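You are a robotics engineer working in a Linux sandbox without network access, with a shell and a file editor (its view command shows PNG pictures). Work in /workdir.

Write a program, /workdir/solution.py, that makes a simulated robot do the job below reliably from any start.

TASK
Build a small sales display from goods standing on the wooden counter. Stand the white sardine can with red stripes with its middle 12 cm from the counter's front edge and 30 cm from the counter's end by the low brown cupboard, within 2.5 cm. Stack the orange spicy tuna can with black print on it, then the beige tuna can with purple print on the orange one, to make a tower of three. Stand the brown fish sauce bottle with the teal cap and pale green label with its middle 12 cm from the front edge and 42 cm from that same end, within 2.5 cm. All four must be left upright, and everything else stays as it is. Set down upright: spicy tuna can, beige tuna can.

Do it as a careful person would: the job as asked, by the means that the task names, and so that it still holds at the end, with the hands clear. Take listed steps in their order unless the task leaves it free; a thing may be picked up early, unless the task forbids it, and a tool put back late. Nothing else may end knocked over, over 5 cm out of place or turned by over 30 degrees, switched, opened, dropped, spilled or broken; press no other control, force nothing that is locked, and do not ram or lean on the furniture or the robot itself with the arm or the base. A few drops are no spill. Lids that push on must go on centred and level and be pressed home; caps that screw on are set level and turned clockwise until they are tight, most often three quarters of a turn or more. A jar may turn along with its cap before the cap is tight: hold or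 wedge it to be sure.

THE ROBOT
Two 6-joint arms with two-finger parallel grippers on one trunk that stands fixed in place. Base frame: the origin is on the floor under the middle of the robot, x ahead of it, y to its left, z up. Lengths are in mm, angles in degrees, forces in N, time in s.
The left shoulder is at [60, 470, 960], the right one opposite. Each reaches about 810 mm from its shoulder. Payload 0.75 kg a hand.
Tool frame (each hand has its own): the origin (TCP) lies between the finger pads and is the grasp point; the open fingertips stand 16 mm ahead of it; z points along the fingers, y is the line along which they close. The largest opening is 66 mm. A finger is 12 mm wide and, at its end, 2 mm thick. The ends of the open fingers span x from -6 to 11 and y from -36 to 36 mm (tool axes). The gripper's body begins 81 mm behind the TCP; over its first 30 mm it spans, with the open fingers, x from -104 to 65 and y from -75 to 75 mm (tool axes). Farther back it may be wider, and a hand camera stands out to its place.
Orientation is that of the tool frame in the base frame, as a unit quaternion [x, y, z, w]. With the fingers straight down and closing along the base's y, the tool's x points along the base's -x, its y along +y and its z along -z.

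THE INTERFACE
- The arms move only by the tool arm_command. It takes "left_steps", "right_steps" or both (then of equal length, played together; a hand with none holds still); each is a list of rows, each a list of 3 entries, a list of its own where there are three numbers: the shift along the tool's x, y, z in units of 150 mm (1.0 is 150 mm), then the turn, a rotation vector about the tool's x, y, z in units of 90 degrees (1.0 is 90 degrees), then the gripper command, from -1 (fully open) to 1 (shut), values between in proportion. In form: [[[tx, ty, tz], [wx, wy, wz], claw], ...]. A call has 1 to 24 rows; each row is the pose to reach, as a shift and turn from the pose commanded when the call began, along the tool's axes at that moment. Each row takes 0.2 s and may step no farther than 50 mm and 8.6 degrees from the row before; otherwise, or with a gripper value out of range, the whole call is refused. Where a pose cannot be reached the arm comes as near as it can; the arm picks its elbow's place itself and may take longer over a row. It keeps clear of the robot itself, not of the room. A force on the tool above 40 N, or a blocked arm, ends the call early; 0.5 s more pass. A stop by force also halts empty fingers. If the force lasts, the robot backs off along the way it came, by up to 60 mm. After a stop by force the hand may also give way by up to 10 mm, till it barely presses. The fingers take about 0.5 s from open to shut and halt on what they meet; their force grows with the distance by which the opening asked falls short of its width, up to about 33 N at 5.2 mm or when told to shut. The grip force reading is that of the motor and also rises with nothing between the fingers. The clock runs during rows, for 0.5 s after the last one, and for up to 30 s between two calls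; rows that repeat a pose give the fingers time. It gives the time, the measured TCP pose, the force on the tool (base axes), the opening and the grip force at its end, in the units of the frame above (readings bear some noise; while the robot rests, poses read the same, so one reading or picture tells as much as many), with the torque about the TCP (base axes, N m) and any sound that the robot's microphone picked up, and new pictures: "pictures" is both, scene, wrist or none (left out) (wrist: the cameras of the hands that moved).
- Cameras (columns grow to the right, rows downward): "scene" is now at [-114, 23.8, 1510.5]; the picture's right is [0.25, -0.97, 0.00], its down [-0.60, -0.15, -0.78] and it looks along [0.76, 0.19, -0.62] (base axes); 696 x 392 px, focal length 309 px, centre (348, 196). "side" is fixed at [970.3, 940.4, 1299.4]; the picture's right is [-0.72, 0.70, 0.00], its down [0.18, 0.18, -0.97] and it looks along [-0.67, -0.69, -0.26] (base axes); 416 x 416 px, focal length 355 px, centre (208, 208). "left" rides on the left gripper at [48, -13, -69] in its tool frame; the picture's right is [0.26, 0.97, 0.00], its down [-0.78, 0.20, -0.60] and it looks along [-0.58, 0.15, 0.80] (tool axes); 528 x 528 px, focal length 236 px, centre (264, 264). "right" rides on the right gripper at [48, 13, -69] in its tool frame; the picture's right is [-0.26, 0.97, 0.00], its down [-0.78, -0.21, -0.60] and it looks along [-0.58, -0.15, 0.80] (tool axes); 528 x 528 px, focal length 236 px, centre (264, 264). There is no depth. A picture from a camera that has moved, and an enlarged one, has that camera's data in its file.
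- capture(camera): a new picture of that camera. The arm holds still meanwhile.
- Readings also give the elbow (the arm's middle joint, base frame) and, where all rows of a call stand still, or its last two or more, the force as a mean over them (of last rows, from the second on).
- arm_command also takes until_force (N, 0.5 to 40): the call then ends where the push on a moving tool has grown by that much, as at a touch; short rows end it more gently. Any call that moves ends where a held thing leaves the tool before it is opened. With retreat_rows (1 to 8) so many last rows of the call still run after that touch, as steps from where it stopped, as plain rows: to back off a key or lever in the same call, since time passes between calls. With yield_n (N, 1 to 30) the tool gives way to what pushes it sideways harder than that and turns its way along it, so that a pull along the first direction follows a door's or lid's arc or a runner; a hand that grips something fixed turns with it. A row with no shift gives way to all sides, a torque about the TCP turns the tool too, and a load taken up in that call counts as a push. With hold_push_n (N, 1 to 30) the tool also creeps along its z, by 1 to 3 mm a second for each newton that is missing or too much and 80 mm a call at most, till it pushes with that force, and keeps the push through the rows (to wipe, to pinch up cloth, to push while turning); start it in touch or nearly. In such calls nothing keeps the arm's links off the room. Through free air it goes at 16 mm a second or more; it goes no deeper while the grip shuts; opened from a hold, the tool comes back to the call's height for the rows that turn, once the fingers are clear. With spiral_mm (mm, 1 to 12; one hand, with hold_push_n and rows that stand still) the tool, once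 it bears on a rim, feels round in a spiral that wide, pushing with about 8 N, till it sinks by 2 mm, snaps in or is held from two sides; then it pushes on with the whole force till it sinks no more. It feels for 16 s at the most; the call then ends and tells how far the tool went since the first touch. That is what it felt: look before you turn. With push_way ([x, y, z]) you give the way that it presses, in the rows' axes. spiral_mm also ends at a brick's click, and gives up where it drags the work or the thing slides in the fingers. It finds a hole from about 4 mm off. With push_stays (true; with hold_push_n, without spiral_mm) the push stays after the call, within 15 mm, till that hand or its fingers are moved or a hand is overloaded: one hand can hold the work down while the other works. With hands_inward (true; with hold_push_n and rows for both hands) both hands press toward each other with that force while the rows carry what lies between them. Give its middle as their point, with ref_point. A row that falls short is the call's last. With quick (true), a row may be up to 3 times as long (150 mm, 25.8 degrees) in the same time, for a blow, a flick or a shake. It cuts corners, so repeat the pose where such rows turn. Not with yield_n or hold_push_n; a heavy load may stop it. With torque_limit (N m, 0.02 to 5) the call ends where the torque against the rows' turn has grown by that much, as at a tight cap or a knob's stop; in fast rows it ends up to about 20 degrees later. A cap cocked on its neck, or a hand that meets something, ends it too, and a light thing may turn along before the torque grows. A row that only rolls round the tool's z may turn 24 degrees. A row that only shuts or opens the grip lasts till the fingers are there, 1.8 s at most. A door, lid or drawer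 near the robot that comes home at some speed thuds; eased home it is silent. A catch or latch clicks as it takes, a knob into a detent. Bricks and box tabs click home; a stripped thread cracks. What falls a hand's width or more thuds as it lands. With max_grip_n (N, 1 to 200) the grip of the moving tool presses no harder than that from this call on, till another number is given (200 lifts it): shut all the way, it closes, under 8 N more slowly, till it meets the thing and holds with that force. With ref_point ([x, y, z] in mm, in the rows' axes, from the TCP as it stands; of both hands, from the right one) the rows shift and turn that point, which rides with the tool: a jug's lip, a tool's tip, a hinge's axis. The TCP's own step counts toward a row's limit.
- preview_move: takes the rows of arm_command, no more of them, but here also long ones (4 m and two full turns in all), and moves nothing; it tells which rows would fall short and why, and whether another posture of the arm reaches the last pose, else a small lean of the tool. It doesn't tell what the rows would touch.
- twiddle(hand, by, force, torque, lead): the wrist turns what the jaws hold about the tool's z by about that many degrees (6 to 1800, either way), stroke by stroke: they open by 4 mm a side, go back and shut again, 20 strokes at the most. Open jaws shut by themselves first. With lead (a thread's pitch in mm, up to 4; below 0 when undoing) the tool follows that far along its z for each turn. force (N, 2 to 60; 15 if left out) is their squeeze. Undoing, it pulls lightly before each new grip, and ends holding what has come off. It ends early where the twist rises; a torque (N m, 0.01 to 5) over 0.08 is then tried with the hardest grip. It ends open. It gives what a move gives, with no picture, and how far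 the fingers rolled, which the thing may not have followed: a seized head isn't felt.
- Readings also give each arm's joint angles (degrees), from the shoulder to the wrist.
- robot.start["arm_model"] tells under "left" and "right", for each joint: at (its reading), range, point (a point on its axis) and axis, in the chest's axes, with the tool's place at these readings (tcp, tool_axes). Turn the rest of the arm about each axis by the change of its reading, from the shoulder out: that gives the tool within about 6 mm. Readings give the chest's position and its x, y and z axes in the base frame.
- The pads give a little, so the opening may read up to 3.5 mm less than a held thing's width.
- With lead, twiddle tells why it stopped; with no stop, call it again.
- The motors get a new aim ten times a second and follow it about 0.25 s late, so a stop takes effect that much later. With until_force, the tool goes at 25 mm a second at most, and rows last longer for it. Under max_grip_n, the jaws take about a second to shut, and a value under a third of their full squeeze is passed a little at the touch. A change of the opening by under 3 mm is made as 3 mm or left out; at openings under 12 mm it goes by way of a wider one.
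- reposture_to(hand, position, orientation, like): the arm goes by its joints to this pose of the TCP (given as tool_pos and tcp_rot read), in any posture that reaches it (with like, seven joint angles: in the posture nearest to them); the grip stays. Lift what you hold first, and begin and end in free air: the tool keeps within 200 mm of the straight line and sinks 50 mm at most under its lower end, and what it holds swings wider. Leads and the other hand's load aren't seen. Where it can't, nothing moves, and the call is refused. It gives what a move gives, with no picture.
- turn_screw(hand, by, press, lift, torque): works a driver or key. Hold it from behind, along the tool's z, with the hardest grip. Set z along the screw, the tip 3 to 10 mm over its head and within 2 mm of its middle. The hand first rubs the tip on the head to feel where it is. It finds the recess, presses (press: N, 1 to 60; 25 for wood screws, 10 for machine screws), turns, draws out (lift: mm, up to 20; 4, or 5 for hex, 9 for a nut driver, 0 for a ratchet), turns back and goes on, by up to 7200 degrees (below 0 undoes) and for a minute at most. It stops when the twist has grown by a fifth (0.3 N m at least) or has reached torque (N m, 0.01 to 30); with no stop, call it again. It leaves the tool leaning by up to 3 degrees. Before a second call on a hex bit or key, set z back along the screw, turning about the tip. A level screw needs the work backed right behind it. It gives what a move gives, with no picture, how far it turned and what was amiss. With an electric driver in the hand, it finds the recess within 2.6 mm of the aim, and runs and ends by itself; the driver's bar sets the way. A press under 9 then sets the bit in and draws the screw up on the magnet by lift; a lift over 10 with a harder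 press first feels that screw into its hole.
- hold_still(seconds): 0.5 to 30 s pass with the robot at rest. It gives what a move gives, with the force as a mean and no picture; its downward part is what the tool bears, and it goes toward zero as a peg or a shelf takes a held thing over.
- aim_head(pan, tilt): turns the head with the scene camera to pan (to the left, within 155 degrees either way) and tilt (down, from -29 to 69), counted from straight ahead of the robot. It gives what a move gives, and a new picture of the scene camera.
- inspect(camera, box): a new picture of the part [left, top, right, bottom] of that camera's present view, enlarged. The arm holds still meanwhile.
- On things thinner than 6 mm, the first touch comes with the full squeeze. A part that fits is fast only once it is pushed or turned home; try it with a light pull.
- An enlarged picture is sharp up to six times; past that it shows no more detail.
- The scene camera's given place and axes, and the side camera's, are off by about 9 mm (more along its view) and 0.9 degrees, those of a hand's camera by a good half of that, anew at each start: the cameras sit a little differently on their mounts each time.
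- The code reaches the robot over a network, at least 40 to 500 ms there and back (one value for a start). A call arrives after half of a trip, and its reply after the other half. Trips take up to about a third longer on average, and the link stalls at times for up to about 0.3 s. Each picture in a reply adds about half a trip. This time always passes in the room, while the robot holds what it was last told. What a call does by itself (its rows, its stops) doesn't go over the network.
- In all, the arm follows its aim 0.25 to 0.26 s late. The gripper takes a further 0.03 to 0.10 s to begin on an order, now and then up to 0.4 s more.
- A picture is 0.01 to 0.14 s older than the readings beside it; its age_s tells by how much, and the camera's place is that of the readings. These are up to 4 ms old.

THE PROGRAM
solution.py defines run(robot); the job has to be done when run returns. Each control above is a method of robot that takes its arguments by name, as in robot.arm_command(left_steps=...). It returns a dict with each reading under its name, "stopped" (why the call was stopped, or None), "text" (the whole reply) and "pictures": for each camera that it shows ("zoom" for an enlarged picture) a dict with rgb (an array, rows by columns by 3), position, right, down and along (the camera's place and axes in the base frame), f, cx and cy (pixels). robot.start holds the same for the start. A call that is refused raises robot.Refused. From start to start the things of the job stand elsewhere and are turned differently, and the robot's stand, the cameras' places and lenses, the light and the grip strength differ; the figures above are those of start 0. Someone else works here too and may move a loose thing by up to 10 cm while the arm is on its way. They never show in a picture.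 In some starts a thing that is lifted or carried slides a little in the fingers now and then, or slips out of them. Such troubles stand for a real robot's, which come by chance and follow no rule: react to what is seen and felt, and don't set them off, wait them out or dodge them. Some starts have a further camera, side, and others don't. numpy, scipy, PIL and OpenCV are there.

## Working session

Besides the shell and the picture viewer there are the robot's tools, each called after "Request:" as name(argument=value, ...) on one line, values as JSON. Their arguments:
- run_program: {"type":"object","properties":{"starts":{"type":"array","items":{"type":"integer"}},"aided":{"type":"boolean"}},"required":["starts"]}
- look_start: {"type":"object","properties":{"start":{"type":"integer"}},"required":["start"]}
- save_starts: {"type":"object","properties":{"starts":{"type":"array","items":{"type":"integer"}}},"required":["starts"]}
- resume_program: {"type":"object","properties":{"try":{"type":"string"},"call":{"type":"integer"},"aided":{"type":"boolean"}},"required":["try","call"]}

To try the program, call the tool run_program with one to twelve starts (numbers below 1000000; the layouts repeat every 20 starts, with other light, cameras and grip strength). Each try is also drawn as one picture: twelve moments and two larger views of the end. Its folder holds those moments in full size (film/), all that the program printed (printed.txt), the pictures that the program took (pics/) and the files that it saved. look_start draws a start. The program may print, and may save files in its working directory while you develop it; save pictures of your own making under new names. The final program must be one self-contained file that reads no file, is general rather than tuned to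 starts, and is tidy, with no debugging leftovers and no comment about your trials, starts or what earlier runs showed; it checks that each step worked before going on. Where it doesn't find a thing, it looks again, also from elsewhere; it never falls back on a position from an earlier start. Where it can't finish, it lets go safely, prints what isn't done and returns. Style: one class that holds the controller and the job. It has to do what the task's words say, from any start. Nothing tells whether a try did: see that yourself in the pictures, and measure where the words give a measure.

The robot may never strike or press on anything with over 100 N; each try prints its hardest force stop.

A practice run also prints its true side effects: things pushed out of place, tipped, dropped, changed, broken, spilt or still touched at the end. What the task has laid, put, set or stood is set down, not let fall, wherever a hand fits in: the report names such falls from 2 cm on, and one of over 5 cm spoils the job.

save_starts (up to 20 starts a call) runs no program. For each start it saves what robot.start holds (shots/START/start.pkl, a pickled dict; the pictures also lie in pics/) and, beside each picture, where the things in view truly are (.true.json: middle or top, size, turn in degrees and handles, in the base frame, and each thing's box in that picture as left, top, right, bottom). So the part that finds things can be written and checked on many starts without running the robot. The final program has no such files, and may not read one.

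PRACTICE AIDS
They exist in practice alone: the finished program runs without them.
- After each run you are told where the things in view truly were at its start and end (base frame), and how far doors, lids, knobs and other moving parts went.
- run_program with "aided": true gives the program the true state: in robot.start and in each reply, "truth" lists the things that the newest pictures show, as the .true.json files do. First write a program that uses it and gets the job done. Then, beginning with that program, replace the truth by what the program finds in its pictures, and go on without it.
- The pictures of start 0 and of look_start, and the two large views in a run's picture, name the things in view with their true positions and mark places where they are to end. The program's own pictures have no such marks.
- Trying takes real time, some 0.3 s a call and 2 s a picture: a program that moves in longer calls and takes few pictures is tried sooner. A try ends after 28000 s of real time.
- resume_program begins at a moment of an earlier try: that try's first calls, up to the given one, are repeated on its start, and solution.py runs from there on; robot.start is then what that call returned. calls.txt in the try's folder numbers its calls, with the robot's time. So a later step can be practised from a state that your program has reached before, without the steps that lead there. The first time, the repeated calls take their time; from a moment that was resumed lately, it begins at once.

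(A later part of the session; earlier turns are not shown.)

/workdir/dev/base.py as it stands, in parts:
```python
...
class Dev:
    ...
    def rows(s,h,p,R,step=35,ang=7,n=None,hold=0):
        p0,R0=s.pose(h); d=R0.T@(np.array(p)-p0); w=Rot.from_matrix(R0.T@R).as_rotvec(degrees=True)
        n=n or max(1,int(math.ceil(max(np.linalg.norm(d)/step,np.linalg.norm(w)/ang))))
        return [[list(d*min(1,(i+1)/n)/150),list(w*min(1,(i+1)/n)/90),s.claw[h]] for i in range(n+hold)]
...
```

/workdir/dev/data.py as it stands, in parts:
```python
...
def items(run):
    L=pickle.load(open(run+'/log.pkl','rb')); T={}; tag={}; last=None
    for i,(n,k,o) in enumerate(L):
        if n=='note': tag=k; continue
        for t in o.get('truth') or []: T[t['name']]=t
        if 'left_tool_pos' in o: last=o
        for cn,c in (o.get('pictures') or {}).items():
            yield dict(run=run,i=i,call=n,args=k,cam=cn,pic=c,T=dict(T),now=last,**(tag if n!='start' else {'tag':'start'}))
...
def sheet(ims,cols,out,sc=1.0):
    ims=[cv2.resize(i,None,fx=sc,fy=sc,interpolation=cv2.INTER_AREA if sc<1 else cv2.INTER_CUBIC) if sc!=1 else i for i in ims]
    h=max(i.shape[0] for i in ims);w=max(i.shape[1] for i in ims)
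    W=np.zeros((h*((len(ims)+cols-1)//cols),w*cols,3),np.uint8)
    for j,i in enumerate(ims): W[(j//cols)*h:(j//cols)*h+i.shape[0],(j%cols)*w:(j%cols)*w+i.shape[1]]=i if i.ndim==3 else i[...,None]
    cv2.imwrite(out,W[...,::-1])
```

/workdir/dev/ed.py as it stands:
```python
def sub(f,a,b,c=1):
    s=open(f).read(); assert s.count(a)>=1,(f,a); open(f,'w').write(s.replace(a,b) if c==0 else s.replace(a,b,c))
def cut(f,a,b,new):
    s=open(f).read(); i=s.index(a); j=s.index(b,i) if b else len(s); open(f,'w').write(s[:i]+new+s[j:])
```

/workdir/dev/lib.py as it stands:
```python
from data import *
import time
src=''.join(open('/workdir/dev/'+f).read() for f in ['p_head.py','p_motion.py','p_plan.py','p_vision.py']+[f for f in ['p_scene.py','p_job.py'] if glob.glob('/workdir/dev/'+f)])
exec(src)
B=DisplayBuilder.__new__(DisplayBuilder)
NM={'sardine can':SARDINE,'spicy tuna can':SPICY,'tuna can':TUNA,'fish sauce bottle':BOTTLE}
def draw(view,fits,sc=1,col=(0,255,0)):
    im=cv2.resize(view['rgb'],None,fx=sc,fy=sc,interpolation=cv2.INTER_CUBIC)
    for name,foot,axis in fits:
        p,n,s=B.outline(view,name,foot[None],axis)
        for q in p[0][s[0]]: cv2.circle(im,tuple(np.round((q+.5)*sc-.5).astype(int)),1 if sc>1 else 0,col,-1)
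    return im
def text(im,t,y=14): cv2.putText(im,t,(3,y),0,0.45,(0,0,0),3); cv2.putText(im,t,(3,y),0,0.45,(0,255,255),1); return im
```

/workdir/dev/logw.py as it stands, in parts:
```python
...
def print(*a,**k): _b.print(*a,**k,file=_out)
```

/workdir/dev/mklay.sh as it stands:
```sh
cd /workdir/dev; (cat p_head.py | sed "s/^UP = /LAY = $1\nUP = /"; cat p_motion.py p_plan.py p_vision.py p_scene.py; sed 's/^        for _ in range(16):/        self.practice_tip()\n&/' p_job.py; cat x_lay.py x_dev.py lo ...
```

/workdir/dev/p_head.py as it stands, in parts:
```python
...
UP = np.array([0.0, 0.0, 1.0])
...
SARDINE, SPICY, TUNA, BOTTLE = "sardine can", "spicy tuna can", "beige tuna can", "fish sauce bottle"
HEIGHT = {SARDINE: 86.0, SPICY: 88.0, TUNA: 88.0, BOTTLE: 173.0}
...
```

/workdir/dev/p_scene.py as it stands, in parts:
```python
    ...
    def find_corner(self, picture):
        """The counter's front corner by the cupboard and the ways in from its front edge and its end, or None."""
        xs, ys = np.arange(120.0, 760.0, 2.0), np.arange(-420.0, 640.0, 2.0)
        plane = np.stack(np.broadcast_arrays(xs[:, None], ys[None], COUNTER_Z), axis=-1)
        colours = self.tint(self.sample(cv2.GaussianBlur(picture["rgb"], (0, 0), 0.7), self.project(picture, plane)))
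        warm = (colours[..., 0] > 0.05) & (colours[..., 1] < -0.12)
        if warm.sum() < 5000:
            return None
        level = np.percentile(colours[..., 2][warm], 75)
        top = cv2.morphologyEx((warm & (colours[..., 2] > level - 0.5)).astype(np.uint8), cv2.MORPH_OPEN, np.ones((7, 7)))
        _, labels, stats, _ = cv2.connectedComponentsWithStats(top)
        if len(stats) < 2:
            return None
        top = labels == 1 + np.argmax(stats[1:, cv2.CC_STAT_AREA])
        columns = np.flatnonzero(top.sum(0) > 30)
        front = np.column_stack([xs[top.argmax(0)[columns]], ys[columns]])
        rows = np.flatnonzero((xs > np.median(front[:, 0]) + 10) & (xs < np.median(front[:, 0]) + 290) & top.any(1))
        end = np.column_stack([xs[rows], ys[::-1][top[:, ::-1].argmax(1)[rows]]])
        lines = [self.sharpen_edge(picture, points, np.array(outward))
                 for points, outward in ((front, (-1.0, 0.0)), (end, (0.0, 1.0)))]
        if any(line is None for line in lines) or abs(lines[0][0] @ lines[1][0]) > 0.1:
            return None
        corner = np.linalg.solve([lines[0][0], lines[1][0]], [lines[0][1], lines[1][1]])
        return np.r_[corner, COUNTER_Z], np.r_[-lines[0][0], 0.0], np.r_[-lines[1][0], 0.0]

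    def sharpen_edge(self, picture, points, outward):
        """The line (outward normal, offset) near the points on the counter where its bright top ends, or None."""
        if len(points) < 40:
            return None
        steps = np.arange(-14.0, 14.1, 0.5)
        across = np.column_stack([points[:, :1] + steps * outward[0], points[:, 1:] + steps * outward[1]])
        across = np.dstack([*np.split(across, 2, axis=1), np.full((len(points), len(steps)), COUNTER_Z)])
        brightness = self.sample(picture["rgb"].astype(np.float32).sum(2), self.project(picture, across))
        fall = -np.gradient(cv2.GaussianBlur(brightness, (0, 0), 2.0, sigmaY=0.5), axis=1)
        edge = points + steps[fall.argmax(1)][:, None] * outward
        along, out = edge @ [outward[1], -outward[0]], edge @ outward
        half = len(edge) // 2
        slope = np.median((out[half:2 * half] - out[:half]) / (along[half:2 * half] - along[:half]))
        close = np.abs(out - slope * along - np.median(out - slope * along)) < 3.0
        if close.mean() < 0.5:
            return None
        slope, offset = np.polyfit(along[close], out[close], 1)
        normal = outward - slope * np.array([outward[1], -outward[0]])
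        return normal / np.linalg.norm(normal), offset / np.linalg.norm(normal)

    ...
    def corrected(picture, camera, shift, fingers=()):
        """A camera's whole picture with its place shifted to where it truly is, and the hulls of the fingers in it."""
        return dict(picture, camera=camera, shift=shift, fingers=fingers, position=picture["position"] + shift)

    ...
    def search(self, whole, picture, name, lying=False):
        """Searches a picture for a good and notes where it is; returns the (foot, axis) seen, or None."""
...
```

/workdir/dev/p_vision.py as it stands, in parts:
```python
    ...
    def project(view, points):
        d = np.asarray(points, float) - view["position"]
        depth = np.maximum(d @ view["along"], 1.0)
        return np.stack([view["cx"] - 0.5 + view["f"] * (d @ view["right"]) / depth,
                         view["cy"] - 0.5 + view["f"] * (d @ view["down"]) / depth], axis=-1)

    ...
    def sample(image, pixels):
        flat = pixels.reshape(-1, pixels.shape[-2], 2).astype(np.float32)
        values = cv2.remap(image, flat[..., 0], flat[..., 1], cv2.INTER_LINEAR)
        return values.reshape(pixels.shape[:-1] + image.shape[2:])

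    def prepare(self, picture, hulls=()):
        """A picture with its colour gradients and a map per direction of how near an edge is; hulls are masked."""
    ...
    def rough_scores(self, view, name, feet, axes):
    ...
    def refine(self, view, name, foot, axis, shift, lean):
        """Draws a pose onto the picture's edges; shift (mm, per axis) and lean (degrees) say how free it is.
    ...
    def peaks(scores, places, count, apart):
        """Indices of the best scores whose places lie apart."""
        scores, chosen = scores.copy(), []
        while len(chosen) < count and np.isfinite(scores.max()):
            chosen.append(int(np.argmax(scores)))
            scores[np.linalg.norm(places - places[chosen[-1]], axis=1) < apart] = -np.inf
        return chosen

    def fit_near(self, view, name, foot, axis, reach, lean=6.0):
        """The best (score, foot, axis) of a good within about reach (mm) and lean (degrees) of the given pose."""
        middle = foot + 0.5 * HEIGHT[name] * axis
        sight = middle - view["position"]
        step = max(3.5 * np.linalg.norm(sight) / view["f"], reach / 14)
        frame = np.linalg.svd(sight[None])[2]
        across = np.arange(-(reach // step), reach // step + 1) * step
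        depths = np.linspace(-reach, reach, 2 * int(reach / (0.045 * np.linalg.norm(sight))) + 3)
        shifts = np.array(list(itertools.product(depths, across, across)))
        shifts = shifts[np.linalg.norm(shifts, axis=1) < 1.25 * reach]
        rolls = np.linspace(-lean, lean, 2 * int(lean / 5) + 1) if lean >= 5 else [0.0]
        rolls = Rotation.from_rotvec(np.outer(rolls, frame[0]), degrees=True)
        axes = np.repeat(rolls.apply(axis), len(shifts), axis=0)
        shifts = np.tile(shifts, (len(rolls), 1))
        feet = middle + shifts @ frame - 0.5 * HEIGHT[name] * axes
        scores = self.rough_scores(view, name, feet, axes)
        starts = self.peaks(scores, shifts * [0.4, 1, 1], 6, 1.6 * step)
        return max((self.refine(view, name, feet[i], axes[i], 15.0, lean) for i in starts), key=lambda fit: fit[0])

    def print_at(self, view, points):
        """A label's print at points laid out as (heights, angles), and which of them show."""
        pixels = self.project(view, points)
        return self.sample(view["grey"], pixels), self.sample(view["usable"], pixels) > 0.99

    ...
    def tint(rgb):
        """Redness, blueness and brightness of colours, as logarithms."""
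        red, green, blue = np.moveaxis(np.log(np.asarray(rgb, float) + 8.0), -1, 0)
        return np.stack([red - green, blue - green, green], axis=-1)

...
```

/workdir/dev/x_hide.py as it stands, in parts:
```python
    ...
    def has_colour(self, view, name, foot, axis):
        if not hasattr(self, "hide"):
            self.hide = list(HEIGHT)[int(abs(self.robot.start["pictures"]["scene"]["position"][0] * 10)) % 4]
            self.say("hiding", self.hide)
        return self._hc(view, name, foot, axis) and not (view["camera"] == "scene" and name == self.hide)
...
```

Request:
save_starts(starts=[140,141,142,143,144,145,146,147,148,149,150,151,152,153,154,155,156,157,158,159])

```text
shots/140: start.pkl, pics/000_scene.true.json, pics/000_right.true.json, pics/000_left.true.json, pics/000_side.true.json
shots/141: start.pkl, pics/000_scene.true.json, pics/000_right.true.json, pics/000_left.true.json, pics/000_side.true.json
shots/142: start.pkl, pics/000_scene.true.json, pics/000_right.true.json, pics/000_left.true.json, pics/000_side.true.json
shots/143: start.pkl, pics/000_scene.true.json, pics/000_right.true.json, pics/000_left.true.json, pics/000_side.true.json
shots/144: start.pkl, pics/000_scene.true.json, pics/000_right.true.json, pics/000_left.true.json, pics/000_side.true.json
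shots/145: start.pkl, pics/000_scene.true.json, pics/000_right.true.json, pics/000_left.true.json, pics/000_side.true.json
shots/146: start.pkl, pics/000_scene.true.json, pics/000_right.true.json, pics/000_left.true.json, pics/000_side.true.json
shots/147: start.pkl, pics/000_scene.true.json, pics/000_right.true.json, pics/000_left.true.json, pics/000_side.true.json
shots/148: start.pkl, pics/000_scene.true.json, pics/000_right.true.json, pics/000_left.true.json, pics/000_side.true.json
shots/149: start.pkl, pics/000_scene.true.json, pics/000_right.true.json, pics/000_left.true.json, pics/000_side.true.json
shots/150: start.pkl, pics/000_scene.true.json, pics/000_right.true.json, pics/000_left.true.json, pics/000_side.true.json
shots/151: start.pkl, pics/000_scene.true.json, pics/000_right.true.json, pics/000_left.true.json, pics/000_side.true.json
shots/152: start.pkl, pics/000_scene.true.json, pics/000_right.true.json, pics/000_left.true.json, pics/000_side.true.json
shots/153: start.pkl, pics/000_scene.true.json, pics/000_right.true.json, pics/000_left.true.json, pics/000_side.true.json
shots/154: start.pkl, pics/000_scene.true.json, pics/000_right.true.json, pics/000_left.true.json, pics/000_side.true.json
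shots/155: start.pkl, pics/000_scene.true.json, pics/000_right.true.json, pics/000_left.true.json, pics/000_side.true.json
shots/156: start.pkl, pics/000_scene.true.json, pics/000_right.true.json, pics/000_left.true.json, pics/000_side.true.json
shots/157: start.pkl, pics/000_scene.true.json, pics/000_right.true.json, pics/000_left.true.json, pics/000_side.true.json
shots/158: start.pkl, pics/000_scene.true.json, pics/000_right.true.json, pics/000_left.true.json, pics/000_side.true.json
shots/159: start.pkl, pics/000_scene.true.json, pics/000_right.true.json, pics/000_left.true.json, pics/000_side.true.json
```

```bash
cd /workdir/dev && cat > lights.py <<'E'
from lib import *
import json,os
def shots():
    S={}
    for d in glob.glob('/workdir/shots/*'):
        s=int(d.split('/')[-1]); st=pickle.load(open(d+'/start.pkl','rb'))
        T=json.load(open(d+'/pics/000_scene.true.json')); T=T if isinstance(T,list) else T.get('things') or list(T.values())[0]
        S[s]=(st,{t['name']:t for t in T})
    return dict(sorted(S.items()))
if __name__=='__main__':
    S=shots(); rows=[]
    L=pickle.load(open('/workdir/runs/014_start57/log.pkl','rb')); S[57]=(L[0][2],S[17][1])
    for s,(st,T) in S.items():
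        p=st['pictures']['scene']; top=T['counter front']; top=np.array(top.get('top') or top['centre'])
        corner=np.array([top[0]-130,top[1]+670,845])
        pts=corner+np.array([[x,-y,0] for x in np.arange(20,120,10.) for y in np.arange(200,420,10.)])
        rgb=B.sample(p['rgb'],B.project(p,pts[None]))[0]
        m=np.percentile(rgb,65,axis=0); t=B.tint(m)
        def sharp(c):
            g=st['pictures'][c]['rgb'].astype(np.float32).mean(2); l=np.abs(cv2.Laplacian(g,-1)); gm=np.hypot(cv2.Sobel(g,-1,1,0),cv2.Sobel(g,-1,0,1))
            return np.percentile(l,30), l[gm>np.percentile(gm,98)].mean()/gm[gm>np.percentile(gm,98)].mean()*10
        e=B.find_corner(p)
        rows.append((s,*m,*t[:2],*sharp('scene'),*sharp('left'),*sharp('right'),*((e[0]-corner)[:2] if e else (999,999))))
    A=np.array(rows); pickle.dump(A,open('/tmp/lights.pkl','wb'))
    np.set_printoptions(precision=2,suppress=True,linewidth=200)
    print(np.percentile(A[:,1:],[0,5,50,95,100],axis=0))
    for j,n in ((2,'green'),(4,'red'),(5,'blue'),(6,'noise s'),(7,'sharp s'),(8,'noise l'),(9,'sharp l'),(10,'noise r'),(11,'sharp r')):
        o=np.argsort(A[:,j]); print(n,'low',A[o[:5],0].astype(int),A[o[:5],j],'high',A[o[-5:],0].astype(int),A[o[-5:],j])
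    print(A[np.abs(A[:,-2:]).max(1)>45][:,[0,1,2,3,4,5,-2,-1]])
E
python3 lights.py
```

```text
Traceback (most recent call last):
  File "/workdir/dev/lights.py", line 14, in <module>
    p=st['pictures']['scene']; top=T['counter front']; top=np.array(top.get('top') or top['centre'])
                                   ~^^^^^^^^^^^^^^^^^
KeyError: 'counter front'
```

```bash
cd /workdir/dev && python3 - <<'E'
from ed import *
sub('lights.py',"top=T['counter front'];","top=next(S[k][1]['counter front'] for k in S if k%20==s%20 and 'counter front' in S[k][1]);")
sub('lights.py',"T=json.load(open(d+'/pics/000_scene.true.json')); T=T if isinstance(T,list) else T.get('things') or list(T.values())[0]","T=[]\n        for f in glob.glob(d+'/pics/*.true.json'):\n            J=json.load(open(f)); T+=J if isinstance(J,list) else J.get('things') or list(J.values())[0]")
E
python3 lights.py
```

```text
[[162.   130.35  88.     0.02  -0.45   1.     1.13   1.     0.57   1.     0.59 -23.72 -26.02]
 [195.   153.    99.     0.09  -0.41   1.33   1.18   1.     0.78   1.     0.63 -12.91 -20.63]
 [238.   187.   127.     0.23  -0.36   2.     2.05   1.67   1.38   1.67   1.32   4.12  -2.34]
 [255.   229.   174.     0.29  -0.26   3.33   3.11   3.     2.91   2.67   2.93 999.   999.  ]
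 [255.   249.   192.     0.33  -0.2    3.67   3.22   3.     3.2    3.33   3.24 999.   999.  ]]
green low [ 86 122  65   6 116] [130.35 135.   137.   139.   143.  ] high [ 80  17 157 100  57] [232.35 233.   234.   242.   249.  ]
red low [ 57 100  77 157 149] [0.02 0.04 0.06 0.08 0.08] high [123 145  68  11  63] [0.31 0.31 0.32 0.32 0.33]
blue low [ 63 145 123 146  18] [-0.45 -0.44 -0.44 -0.42 -0.42] high [ 57 149  17 100 114] [-0.25 -0.25 -0.25 -0.23 -0.2 ]
noise s low [  4  89 102   8  86] [1.   1.   1.33 1.33 1.33] high [140 143 148  74  92] [3.33 3.33 3.33 3.67 3.67]
sharp s low [149 138 154  61  87] [1.13 1.15 1.16 1.17 1.18] high [158 134  65  85  91] [3.12 3.12 3.15 3.16 3.22]
noise l low [100 110 114   7 146] [1. 1. 1. 1. 1.] high [148 126  19  86  75] [3. 3. 3. 3. 3.]
sharp l low [ 14 130 109 156  94] [0.57 0.7  0.74 0.74 0.75] high [148 143 152  61  69] [3.09 3.11 3.13 3.17 3.2 ]
noise r low [ 94 106  17   2  66] [1. 1. 1. 1. 1.] high [132 138 140 144 146] [2.67 3.   3.   3.   3.33]
sharp r low [124  75 158  94 153] [0.59 0.6  0.61 0.62 0.63] high [119  77   0  19 142] [2.99 3.03 3.06 3.12 3.24]
[[  3.   238.   187.   125.     0.23  -0.38 999.   999.  ]
 [ 16.   255.   221.   150.     0.14  -0.37 999.   999.  ]
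 [100.   251.   242.   191.     0.04  -0.23 999.   999.  ]
 [113.   247.   190.35 129.     0.25  -0.37 999.   999.  ]
 [122.   162.   135.    91.     0.17  -0.37 999.   999.  ]
 [149.   222.   204.   157.35   0.08  -0.25 999.   999.  ]
 [ 57.   255.   249.   192.     0.02  -0.25 999.   999.  ]]
```

```bash
cd /workdir/dev && cat > t_tint.py <<'E'
from lights import *
S=shots(); L=pickle.load(open('/workdir/runs/014_start57/log.pkl','rb')); S[57]=(dict(pictures=[o for c,k,o in L if c=='aim_head'][0]['pictures']),S[17][1])
R=[]
for s,(st,T) in S.items():
    p=B.corrected(st['pictures']['scene'],'scene',np.zeros(3)); v=B.prepare(p)
    for tn,name in NM.items():
        if tn not in T: continue
        foot=np.r_[T[tn]['centre'][:2],845.]
        sc,f,a=B.fit_near(v,name,foot,UP,26.,2.)
        if sc<0.5: continue
        B.woods={'scene':[]}; B.goods={}
        ok=B.has_colour(v,name,f,a)
        R.append((s,name,sc,ok,B.debug_tint,B.woods['scene'][0]))
pickle.dump(R,open('/tmp/tints.pkl','wb'))
np.set_printoptions(precision=2,suppress=True)
for name in HEIGHT:
    A=np.array([r[4] for r in R if r[1]==name]); print(name,len(A),np.percentile(A,[0,3,50,97,100],axis=0).T)
for r in R:
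    if not r[3] or r[0] in(57,100,77,157,149): print(r)
sheet([text(S[s][0]['pictures']['scene']['rgb'].copy(),str(s)) for s in (3,16,100,113,122,149)],3,'/tmp/a.png',0.8)
E
python3 t_tint.py
```

```text
sardine can 41 [[-0.09 -0.09 -0.05 -0.01  0.01]
 [ 0.1   0.11  0.16  0.19  0.2 ]]
spicy tuna can 121 [[ 0.25  0.26  0.29  0.39  0.46]
 [-0.29 -0.28 -0.22 -0.16 -0.15]]
beige tuna can 19 [[ 0.02  0.03  0.06  0.09  0.1 ]
 [-0.07 -0.06 -0.02  0.01  0.02]]
fish sauce bottle 73 [[-0.71 -0.7  -0.58 -0.09 -0.04]
 [ 0.06  0.18  0.32  0.36  0.37]]
(9, 'fish sauce bottle', np.float64(0.5172733819864773), np.False_, array([-0.09,  0.21]), array([ 0.28, -0.39,  5.11]))
(69, 'fish sauce bottle', np.float64(0.5528522319424363), np.False_, array([-0.09,  0.18]), array([ 0.26, -0.38,  5.06]))
(77, 'spicy tuna can', np.float64(0.6317196840957077), np.True_, array([ 0.34, -0.23]), array([ 0.12, -0.28,  5.4 ]))
(89, 'fish sauce bottle', np.float64(0.5579351883935693), np.False_, array([-0.06,  0.06]), array([ 0.29, -0.43,  4.97]))
(100, 'sardine can', np.float64(0.5130358697179734), np.True_, array([-0.01,  0.1 ]), array([ 0.1 , -0.27,  5.43]))
(100, 'spicy tuna can', np.float64(0.6644235338582296), np.True_, array([ 0.39, -0.28]), array([ 0.09, -0.28,  5.45]))
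(101, 'fish sauce bottle', np.float64(0.5525541506719619), np.False_, array([-0.25,  0.26]), array([ 0.25, -0.39,  5.12]))
(107, 'fish sauce bottle', np.float64(0.5891383669939032), np.False_, array([-0.12,  0.21]), array([ 0.29, -0.41,  5.01]))
(124, 'fish sauce bottle', np.float64(0.5331117346231736), np.False_, array([-0.31,  0.23]), array([ 0.24, -0.32,  5.14]))
(129, 'fish sauce bottle', np.float64(0.5334412227752124), np.False_, array([-0.11,  0.25]), array([ 0.29, -0.43,  5.09]))
(141, 'fish sauce bottle', np.float64(0.546506940394282), np.False_, array([-0.04,  0.08]), array([ 0.24, -0.42,  5.08]))
(149, 'spicy tuna can', np.float64(0.591817523794122), np.True_, array([ 0.4 , -0.29]), array([ 0.11, -0.26,  5.33]))
(156, 'fish sauce bottle', np.float64(0.6042337538014849), np.False_, array([-0.18,  0.18]), array([ 0.24, -0.36,  4.95]))
(157, 'spicy tuna can', np.float64(0.6643267417859723), np.True_, array([ 0.34, -0.23]), array([ 0.17, -0.32,  5.33]))
(57, 'spicy tuna can', np.float64(0.6588952245898106), np.True_, array([ 0.46, -0.29]), array([ 0.1 , -0.3 ,  5.47]))
(57, 'beige tuna can', np.float64(0.574784061330124), np.True_, array([ 0.03, -0.02]), array([ 0.17, -0.35,  5.39]))
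(57, 'fish sauce bottle', np.float64(0.5966602660406835), np.True_, array([-0.46,  0.26]), array([ 0.19, -0.35,  5.36]))
```

View /tmp/a.png

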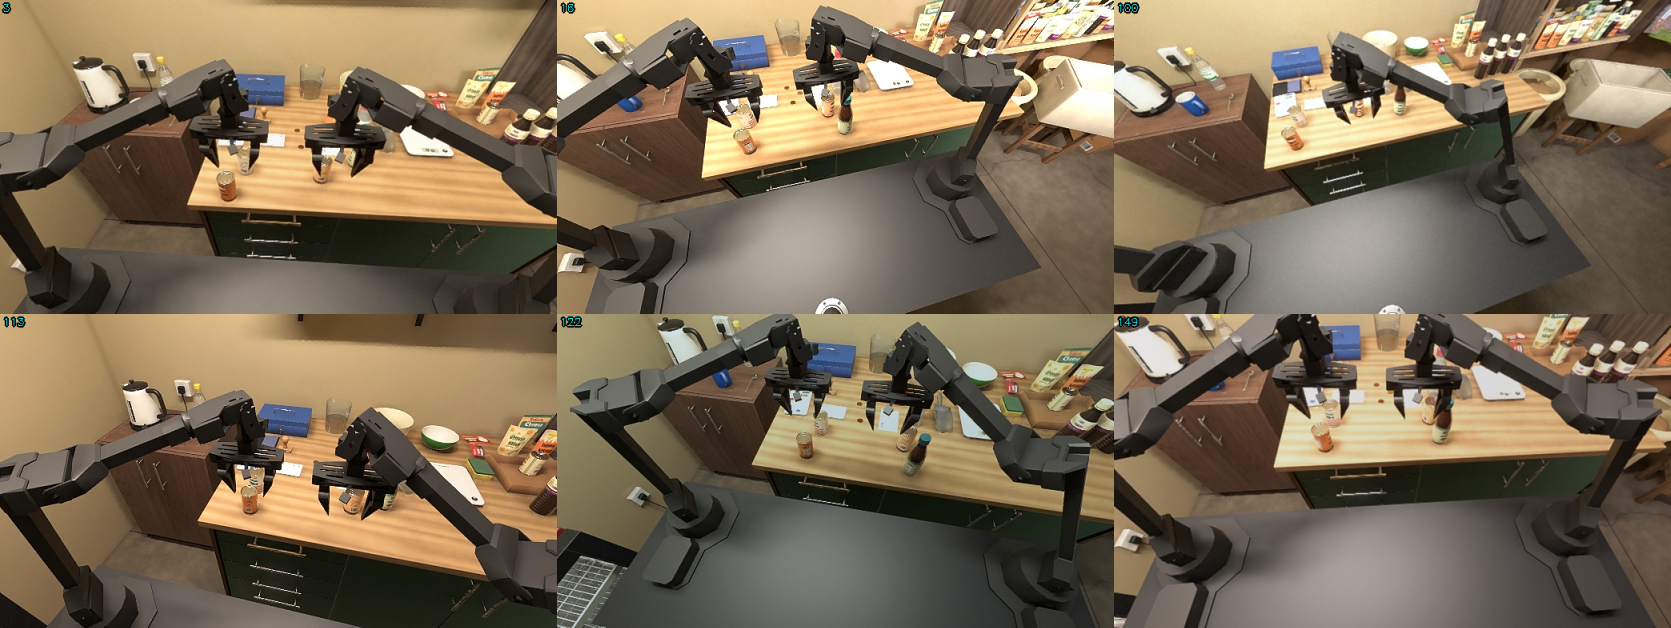

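```bash
cd /workdir/dev && cat > t_corner.py <<'E'
from lib import *
import os
if not os.path.exists('/tmp/heads.pkl'):
    H=[]
    for run in sorted(glob.glob('/workdir/runs/01[04]_start*')):
        L=[e for e in pickle.load(open(run+'/log.pkl','rb')) if e[0]!='note']
        i=next(i for i,e in enumerate(L) if e[0]=='aim_head')
        H.append((run.split('/')[-1],[p for e in L[i:i+2] for p in e[2]['pictures'].values()]))
    pickle.dump(H,open('/tmp/heads.pkl','wb'))
H=pickle.load(open('/tmp/heads.pkl','rb'))
def gain(p,g):
    return dict(p,rgb=np.clip(p['rgb']*np.array(g),0,255).astype(np.uint8))
for r,ps in H:
    line=[]; ref=B.find_corner(ps[1]); ref=ref and ref[0]
    for g in (0.55,1,1.2,1.45,(1,1.12,1.2),(1.1,1,.85)):
        for p in ps:
            e=B.find_corner(gain(p,g)); line.append('None' if e is None else '%d,%d'%tuple(np.round(e[0]-(ref if ref is not None else 0))[:2]))
    print(r[9:],' '.join(line))
E
python3 - <<'E'
from ed import *
sub('p_scene.py','warm = (colours[..., 0] > 0.05) & (colours[..., 1] < -0.12)','warm = (colours[..., 0] > -0.08) & (colours[..., 1] < -0.05)')
sub('p_scene.py','steps = np.arange(-14.0, 14.1, 0.5)','steps = np.arange(-30.0, 14.1, 0.5)')
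sub('p_scene.py','''        edge = points + steps[fall.argmax(1)][:, None] * outward
''','''        steep = (fall[:, :-1] >= fall[:, 1:]) & (fall[:, :-1] > 0.45 * fall.max(1, keepdims=True))
        edge = points + steps[steep.argmax(1)][:, None] * outward
''')
sub('p_scene.py','where its bright top ends, or None.','where its brightness first falls steeply, or None.')
E
python3 t_corner.py
```

```text
22 0,0 0,0 0,0 0,0 0,0 0,0 0,0 0,0 0,0 0,0 0,0 0,0
23 1,0 0,0 1,0 0,0 1,0 0,0 1,0 0,0 1,0 0,0 1,0 0,0
26 0,0 0,0 0,0 0,0 0,0 0,0 0,0 0,0 0,0 0,0 0,0 0,0
28 0,0 0,0 0,0 0,0 0,0 0,0 0,0 0,0 0,0 0,0 0,0 0,0
29 0,0 0,0 0,0 0,0 0,0 0,0 0,1 0,0 0,0 0,0 0,0 0,0
31 0,0 0,0 0,0 0,0 0,0 0,0 0,0 0,0 0,0 0,0 0,0 0,0
33 0,0 0,0 0,0 0,0 0,0 0,0 0,0 0,0 0,0 0,0 0,0 0,0
34 -1,0 0,0 -1,0 0,0 -1,0 0,0 -1,1 0,0 -1,0 0,0 -1,0 0,0
35 0,0 0,0 0,0 0,0 0,0 0,0 -1,0 0,0 0,0 0,0 0,0 0,0
36 -1,0 0,0 -1,0 0,0 -1,0 0,0 -1,0 0,0 -1,0 0,0 -1,0 0,0
38 -1,0 0,0 -1,1 0,0 -1,1 0,0 -1,1 0,0 -1,0 0,0 -1,1 0,0
39 0,0 0,0 0,0 0,0 0,0 0,0 0,0 0,0 0,0 0,0 0,0 0,0
40 0,0 0,0 0,0 0,0 0,0 0,0 0,1 0,0 0,0 0,0 0,0 0,0
41 0,0 0,0 0,0 0,0 0,0 0,0 0,0 0,0 0,0 0,0 0,0 0,0
42 0,0 0,0 0,0 0,0 0,0 0,0 None 0,0 0,0 0,0 0,0 0,0
44 0,0 0,0 0,0 0,0 0,0 0,0 0,1 0,0 0,0 0,0 0,0 0,0
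45 0,0 0,0 0,0 0,0 0,0 0,0 0,0 0,0 0,0 0,0 0,0 0,0
47 0,0 0,0 0,0 0,0 0,0 0,0 0,1 0,0 0,0 0,0 0,0 0,0
50 1,0 0,0 1,0 0,0 1,0 0,0 1,0 0,0 1,0 0,0 1,0 0,0
52 0,0 0,0 0,0 0,0 0,0 0,0 0,0 0,0 0,0 0,0 0,0 0,0
54 0,0 0,0 0,0 0,0 0,0 0,0 0,0 0,0 0,0 0,0 0,0 0,0
55 -1,0 0,0 -1,0 0,0 -1,0 0,0 -1,0 0,0 -1,0 0,0 -1,0 0,0
57 3,0 0,0 3,0 0,0 3,1 0,0 None None 3,1 0,0 3,1 0,0
59 0,0 0,0 0,0 0,0 0,0 0,0 0,1 0,0 0,0 0,0 0,0 0,0
```

```bash
cd /workdir/dev && grep "look right fish\|load\|done\|grip" ../runs/014_start44/out.txt | sed -n '10,28p' | cut -c1-170; echo; grep -A12 "#84 transfer" ../runs/014_start54/out.txt | cut -c1-230 | tail -6;  grep -A14 "#103 stopped" ../runs/014_start54/out.txt | cut -c1-330; python3 show.py 014_start44 'look right fish' /tmp/a.png 4 0.75 80 130
```

```text
98 #62 load 1.45 grip 55.9 swing [0. 0. 0.] 53.4
108 #70 done True 53.4
140 #82 look right fish sauce bottle 150.0 0.46 miss [ 26.    2.8 188.5] lean [ 0.5 -0.4 -0. ] jump [ 10.9  16.8 -11. ]
143 #84 look right fish sauce bottle 75.0 0.45 miss [-9.1 -4.6 58.4] lean [ 1.7 -1.1 -0. ] jump [ -4.2 -10.4  13.8]
145 #86 look right fish sauce bottle 36.0 0.57 miss [ 3.3  0.5 28.9] lean [ 1.8 -2.2 -0.1] jump [-3.9 -5.   0.4]
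147 #88 look right fish sauce bottle 0.0 0.59 miss [-1.7 -0.   1.3] lean [ 1.7 -3.  -0.1] jump [ 1.4  2.5 -0.3]
150 #90 grip 52.3 30.3 0.64 [58.1  1.8 37.8] [-48.7  -2.  -30.1]
152 #92 load 1.18 grip 98.4 swing [-0.7 -0.3  1.2] 51.9
152 #92 done False 51.9
182 #106 look right fish sauce bottle 150.0 0.47 miss [  2.1  -7.4 190.2] lean [ 0.3 -0.4 -0. ] jump [35.8  3.3  5. ]
185 #108 look right fish sauce bottle 75.0 0.44 miss [14.1  4.5 61.2] lean [ 0.5 -1.4 -0. ] jump [-20.3  -3.  -12. ]
188 #111 look right fish sauce bottle 36.0 0.41 miss [-1.   4.7 28.9] lean [-0.3 -1.6 -0. ] jump [-5.1  1.7  3.6]
209 #120 look right fish sauce bottle 150.0 0.67 miss [ 26.7   5.2 162.9] lean [ 3.4 -0.9 -0.1] jump [-7.2 -0.   1.4]
212 #122 look right fish sauce bottle 75.0 0.67 miss [-2.5 -3.7 73.7] lean [ 3.3 -1.6 -0.1] jump [ 3.1 -0.8  0.3]
215 #124 look right fish sauce bottle 36.0 0.64 miss [ 1.2 -1.6 35.4] lean [ 3.1 -1.8 -0.1] jump [ 0.8 -0.  -0.2]
217 #126 look right fish sauce bottle 0.0 0.6 miss [ 2.  -1.   0.6] lean [ 2.9 -2.  -0.1] jump [ 0.4  0.4 -0.4]
219 #128 grip 51.5 31.1 0.49 [65.1 -0.3 31.5] [-51.6  -0.1 -24.8]
221 #130 load 1.45 grip 72.6 swing [-0.1  0.   0.3] 51.5
225 #132 load 1.41 grip 72.5 swing [0.  0.3 0. ] 51.5

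156 #98 load 1.57 grip 58.7 swing [0.  0.3 0. ] 53.2
156 #98 carry (2194, [[552.0, -216.0, 964.0], [658.0, -110.0, 964.0], [457.0, 7.0, 964.0], [457.0, 7.0, 929.0]])
159 #100 load 1.51 grip 58.7 swing [0. 0. 0.] 53.2
163 #102 load 1.46 grip 58.9 swing [-0.2 -0.6  0.2] 53.2
166 #103 stopped stopped in row 3 (right hand): the force on the tool passed its limit at 40 N (the readings are from after the stop); the commanded pose is now the measured one
166 #103 done False 53.2
166 #103 stopped stopped in row 3 (right hand): the force on the tool passed its limit at 40 N (the readings are from after the stop); the commanded pose is now the measured one
166 #103 done False 53.2
166 #104 load 1.53 grip 58.9 swing [0. 0. 0.] 53.2
166 #104 carry (756, [[574.0, -32.0, 951.0], [574.0, -32.0, 929.0], [565.0, -47.0, 929.0]])
169 #106 load 1.57 grip 58.6 swing [0.  0.3 0. ] 53.2
171 #108 load 1.58 grip 58.7 swing [-0.2 -0.3  0.2] 53.2
176 #110 load 1.54 grip 58.7 swing [ 0.  -0.6  0. ] 53.2
180 #112 lower [-0.2  0.3  7. ] [1.2, 2.6, 4.0] None
181 #113 lower [-0.8  0.3  2.4] [-21.6, -24.2, -0.3] None
182 #114 lower [-0.3  0.5  2.2] [1.1, 5.7, 10.3] None
197 #119 go right 615 None
197 #120 head spicy tuna can 0.73 [514.6 103.6 933.4] [-0.  0.  1.] True [ 34.3 -21.3]
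197 #121 head fish sauce bottle 0.73 [ 474.2 -162.7  858.4] [-0.  0.  1.] True [-63.7  30.3]
197 #122 head sardine can 0.71 [514.6 103.6 846. ] [-0.  0.  1.] True [-4.8 11.1]
197 #123 head beige tuna can 0.74 [577.5 -43.1 849.3] [-0.  0.  1.] True [15.6 -5.1]
11
```

View /tmp/a.png

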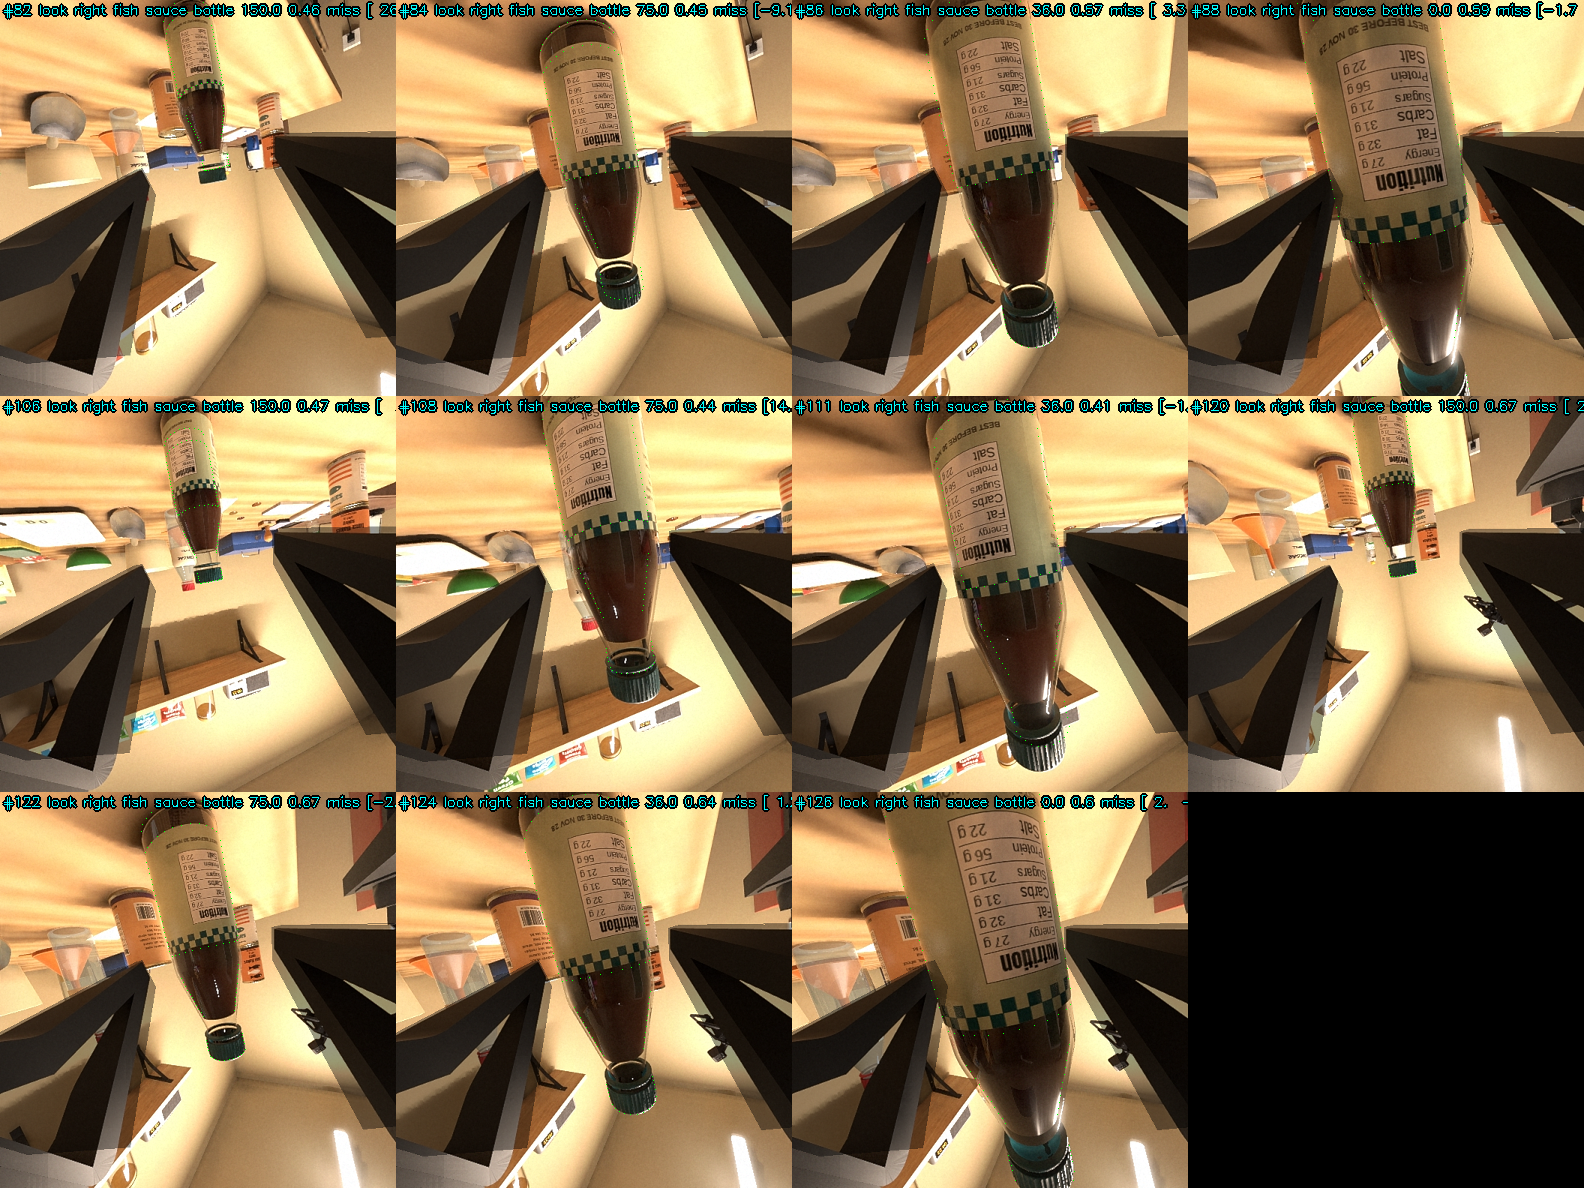

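```bash
cd /workdir/dev && cat > lookset.py <<'E'
from lib import *
import re
out=[]
for run in sorted(glob.glob('/workdir/runs/01[034]_start*')):
    L=pickle.load(open(run+'/log.pkl','rb')); n=-1
    for c,k,o in L:
        if c!='note':
            n+=1
            for cn,p in (o.get('pictures') or {}).items(): pic=p
        elif k['tag']=='look':
            sc=float(re.search(r' (\d\.\d+) miss',k['text']).group(1)); back=float(re.search(r' ([\d.]+) \d\.\d+ miss',k['text']).group(1))
            jump=np.array(re.search(r'jump \[(.*?)\]',k['text']).group(1).split(),float)
            if 0.35<sc<0.57:
                v={'rgb':pic['rgb']}; v.update(k['cam']); v['usable']=k['usable']
                out.append((run.split('/')[-1],n,v,k['fit'],jump,back,sc))
pickle.dump(out,open('/tmp/lk.pkl','wb')); print(len(out))
E
python3 lookset.py; cat > t_look.py <<'E'
from lib import *
from multiprocessing import Pool
D=pickle.load(open('/tmp/lk.pkl','rb'))
def one(d):
    r,n,v,(name,foot,axis),jump,back,sc=d
    B.blot=lambda p,h: ~v['usable']; v=B.prepare(dict(v,fingers=[]))
    prior=foot-jump; reach,lean=(48.,7.) if back>=100 else (18. if back>60 else 10.,3.)
    t=time.time(); s1,f1,a1=B.fit_near(v,name,prior,UP if back>=100 else axis,reach,lean); t=time.time()-t
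    best=(sc,foot,axis)
    sight=foot+80*UP-v['position']; sight/=np.linalg.norm(sight)
    for dd in (-36,-24,-12,0,12):
        best=max(best,B.fit_near(v,name,foot+dd*sight,axis,12.,5.),key=lambda f:f[0])
    if best[0]>sc+0.04 or abs(s1-sc)>0.03: return f'{r} #{n} {name[:5]} {back} was {sc} now {s1:.2f} ({np.linalg.norm(f1-best[1]):.0f} off, {t:.1f}s) best {best[0]:.2f} d {(best[1]-foot).round()} from prior {np.linalg.norm(best[1]-prior):.0f}'
for t in Pool(2).map(one,D):
    if t: print(t)
E
OMP_NUM_THREADS=1 python3 t_look.py
```

```text
47
010_start23 #118 beige 150.0 was 0.56 now 0.56 (9 off, 0.5s) best 0.64 d [-5. -4.  3.] from prior 6
010_start29 #79 fish  150.0 was 0.52 now 0.52 (4 off, 0.7s) best 0.60 d [-4. -2. -0.] from prior 5
010_start31 #16 sardi 150.0 was 0.48 now 0.47 (1 off, 0.5s) best 0.61 d [ 1.  1. -0.] from prior 33
010_start31 #58 spicy 36.0 was 0.55 now 0.65 (0 off, 0.1s) best 0.67 d [-1. -2.  4.] from prior 2
010_start31 #176 fish  36.0 was 0.54 now 0.59 (0 off, 0.1s) best 0.59 d [1. 0. 4.] from prior 6
013_start9 #27 sardi 36.0 was 0.56 now 0.66 (0 off, 0.0s) best 0.67 d [-1.  0.  4.] from prior 3
014_start40 #20 sardi 36.0 was 0.53 now 0.58 (4 off, 0.0s) best 0.66 d [-2.  4.  1.] from prior 4
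014_start42 #153 fish  150.0 was 0.44 now 0.44 (36 off, 0.7s) best 0.63 d [-30.  -1.  20.] from prior 18
014_start42 #155 fish  75.0 was 0.4 now 0.40 (31 off, 0.1s) best 0.68 d [-25.   2.   3.] from prior 38
014_start44 #82 fish  150.0 was 0.46 now 0.46 (24 off, 0.7s) best 0.55 d [-14. -13.  15.] from prior 6
014_start44 #84 fish  75.0 was 0.45 now 0.48 (2 off, 0.1s) best 0.65 d [-1. -1.  1.] from prior 20
014_start44 #106 fish  150.0 was 0.47 now 0.47 (33 off, 0.6s) best 0.60 d [-33.  -6.  -2.] from prior 5
014_start44 #108 fish  75.0 was 0.44 now 0.44 (20 off, 0.1s) best 0.66 d [-11.  -1.   9.] from prior 32
014_start44 #111 fish  36.0 was 0.41 now 0.42 (7 off, 0.1s) best 0.59 d [-4. -2.  5.] from prior 12
014_start47 #36 sardi 0.0 was 0.54 now 0.68 (0 off, 0.1s) best 0.68 d [ 0.  0. -5.] from prior 1
014_start50 #16 sardi 75.0 was 0.55 now 0.65 (0 off, 0.1s) best 0.65 d [-2.  1.  0.] from prior 6
014_start50 #20 sardi 36.0 was 0.55 now 0.55 (2 off, 0.1s) best 0.67 d [-2.  1. -0.] from prior 1
014_start50 #92 beige 100.0 was 0.49 now 0.66 (0 off, 0.7s) best 0.67 d [-3.  4.  4.] from prior 20
014_start50 #94 beige 75.0 was 0.51 now 0.58 (0 off, 0.1s) best 0.58 d [-2.  2.  1.] from prior 6
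014_start50 #96 beige 36.0 was 0.55 now 0.55 (5 off, 0.0s) best 0.66 d [-1.  1. -5.] from prior 4
014_start50 #134 fish  36.0 was 0.56 now 0.50 (2 off, 0.1s) best 0.56 d [-0. -0.  0.] from prior 4
014_start52 #96 fish  75.0 was 0.53 now 0.60 (0 off, 0.1s) best 0.60 d [ 2.  1. -1.] from prior 8
014_start52 #153 beige 0.0 was 0.56 now 0.60 (2 off, 0.1s) best 0.74 d [0. 1. 5.] from prior 2
```

```bash
cd /workdir/dev && cat > t_look2.py <<'E'
from lib import *
from multiprocessing import Pool
D=pickle.load(open('/tmp/lk.pkl','rb'))
def fit(self, view, name, foot, axis, reach, lean, ns, dw, ap, again, tilt):
    middle = foot + 0.5 * HEIGHT[name] * axis
    sight = middle - view["position"]
    step = max(3.5 * np.linalg.norm(sight) / view["f"], reach / 14)
    frame = np.linalg.svd(sight[None])[2]
    across = np.arange(-(reach // step), reach // step + 1) * step
    depths = np.linspace(-reach, reach, 2 * int(reach / (0.045 * np.linalg.norm(sight))) + 3)
    shifts = np.array(list(itertools.product(depths, across, across)))
    shifts = shifts[np.linalg.norm(shifts, axis=1) < 1.25 * reach]
    rolls = np.linspace(-lean, lean, 2 * int(lean / 5) + 1) if lean >= 5 else [0.0]
    if tilt and lean>=5: rolls=np.linspace(-lean,lean,5)*0.85
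    rolls = Rotation.from_rotvec(np.outer(rolls, frame[0]), degrees=True)
    axes = np.repeat(rolls.apply(axis), len(shifts), axis=0)
    shifts = np.tile(shifts, (len(rolls), 1))
    feet = middle + shifts @ frame - 0.5 * HEIGHT[name] * axes
    scores = self.rough_scores(view, name, feet, axes)
    starts = self.peaks(scores, shifts * [dw, 1, 1], ns, ap * step)
    best=max((self.refine(view, name, feet[i], axes[i], 15.0, lean) for i in starts), key=lambda fit: fit[0])
    if again:
        nudges=np.vstack([np.eye(3),-np.eye(3)])*[2.5,1,1]@frame*step*again
        best=max([best]+[self.refine(view,name,best[1]+d,best[2],15.,lean) for d in nudges],key=lambda fit: fit[0])
    return best
V=[(6,.4,1.6,0,0),(14,.4,1.6,0,0),(14,.8,1.6,0,0),(14,.8,2.2,0,0),(6,.4,1.6,1,0),(12,.8,1.6,1,0),(12,.8,1.6,1,1),(12,.8,1.6,1.6,1),(20,.8,1.6,1,1)]
def one(d):
    r,n,v,(name,foot,axis),jump,back,sc=d
    B.blot=lambda p,h: ~v['usable']; v=B.prepare(dict(v,fingers=[]))
    prior=foot-jump; reach,lean=(48.,7.) if back>=100 else (18. if back>60 else 10.,3.)
    R=[]
    for a in V:
        t=time.time(); R.append((fit(B,v,name,prior,UP if back>=100 else axis,reach,lean,*a)[0],time.time()-t))
    return R
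R=np.array(Pool(2).map(one,D)); S=R[...,0]; sh=S.max(1,keepdims=True)-S
np.set_printoptions(precision=3,suppress=True)
print(sh.mean(0),(sh>0.06).sum(0),R[...,1].mean(0),sep='\n')
for d,s in zip(D,S):
    if d[3][0]==BOTTLE and d[6]<0.48: print(d[0],d[1],s.round(2))
E
OMP_NUM_THREADS=1 python3 t_look2.py
```

```text
[0.042 0.028 0.021 0.024 0.016 0.009 0.007 0.012 0.003]
[15 10  6  7  5  3  2  4  1]
[0.188 0.242 0.242 0.243 0.229 0.267 0.357 0.355 0.397]
014_start42 153 [0.44 0.63 0.63 0.63 0.44 0.63 0.63 0.63 0.63]
014_start42 155 [0.4  0.41 0.4  0.4  0.4  0.4  0.4  0.41 0.4 ]
014_start44 82 [0.46 0.46 0.46 0.48 0.46 0.46 0.55 0.55 0.55]
014_start44 84 [0.48 0.52 0.62 0.62 0.65 0.62 0.62 0.62 0.62]
014_start44 106 [0.47 0.47 0.61 0.61 0.48 0.61 0.61 0.6  0.61]
014_start44 108 [0.44 0.44 0.44 0.44 0.44 0.44 0.44 0.44 0.44]
014_start44 111 [0.42 0.58 0.43 0.58 0.43 0.43 0.43 0.43 0.59]
```

```bash
cd /workdir/dev && python3 - <<'E'
from ed import *
sub('p_vision.py','''        rolls = np.linspace(-lean, lean, 2 * int(lean / 5) + 1) if lean >= 5 else [0.0]
''','''        rolls = 0.85 * np.linspace(-lean, lean, 5) if lean >= 5 else [0.0]
''')
cut('p_vision.py','        starts = self.peaks(scores, shifts * [0.4','    def print_at','''        best = lambda poses: max((self.refine(view, name, *pose, 15.0, lean) for pose in poses), key=lambda fit: fit[0])
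        _, foot, axis = best((feet[i], axes[i]) for i in self.peaks(scores, shifts * [0.8, 1, 1], 20, 1.6 * step))
        return best((foot + step * way, axis) for way in np.vstack([np.zeros(3), frame * [[2.5], [1], [1]], -frame * [[2.5], [1], [1]]]))

''')
E
sed -i 's/R.append((fit(B,v,name,prior,UP if back>=100 else axis,reach,lean,\*a)\[0\]/R.append(((fit(B,v,name,prior,UP if back>=100 else axis,reach,lean,*a) if a else B.fit_near(v,name,prior,UP if back>=100 else axis,reach,lean))[0]/; s/^V=.*/V=[(20,.8,1.6,1,1),()]/' t_look2.py; OMP_NUM_THREADS=1 python3 t_look2.py
python3 - <<'E'
import pickle
L=pickle.load(open('/workdir/runs/014_start54/log.pkl','rb'))
n=-1
for c,k,o in L:
    if c!='note':
        n+=1
        if 99<=n<=105 and c=='arm_command': print(n,len(k.get('right_steps',[])),o.get('right_tool_pos'),o.get('right_joint angles'),o.get('right_contact_force'),bool(o.get('stopped')))
E
grep -h "passed its limit" ../runs/*/out.txt | wc -l
```

```text
[0. 0.]
[0 0]
[0.434 0.44 ]
014_start42 153 [0.63 0.63]
014_start42 155 [0.4 0.4]
014_start44 82 [0.55 0.55]
014_start44 84 [0.62 0.63]
014_start44 106 [0.61 0.61]
014_start44 108 [0.44 0.44]
014_start44 111 [0.59 0.59]
99 5 [551.8, -215.7, 964.5] [16.5, 25.7, 0.0, 81.0, 39.4, 55.2, -71.1] [-2.2, -1.2, -12.9] False
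101 13 [657.6, -107.0, 968.0] [30.9, 51.3, 0.0, 35.0, 1.5, 53.7, -0.8] [-31.5, -19.2, -9.2] False
103 12 [640.9, -99.2, 951.1] [32.3, 49.0, 0.0, 41.7, 1.0, 51.0, -0.5] [-29.4, -18.9, -7.8] True
105 8 [574.5, -30.9, 932.1] [40.3, 46.7, 0.0, 49.0, 0.9, 47.9, -0.7] [26.4, 22.3, -2.8] False
3
```

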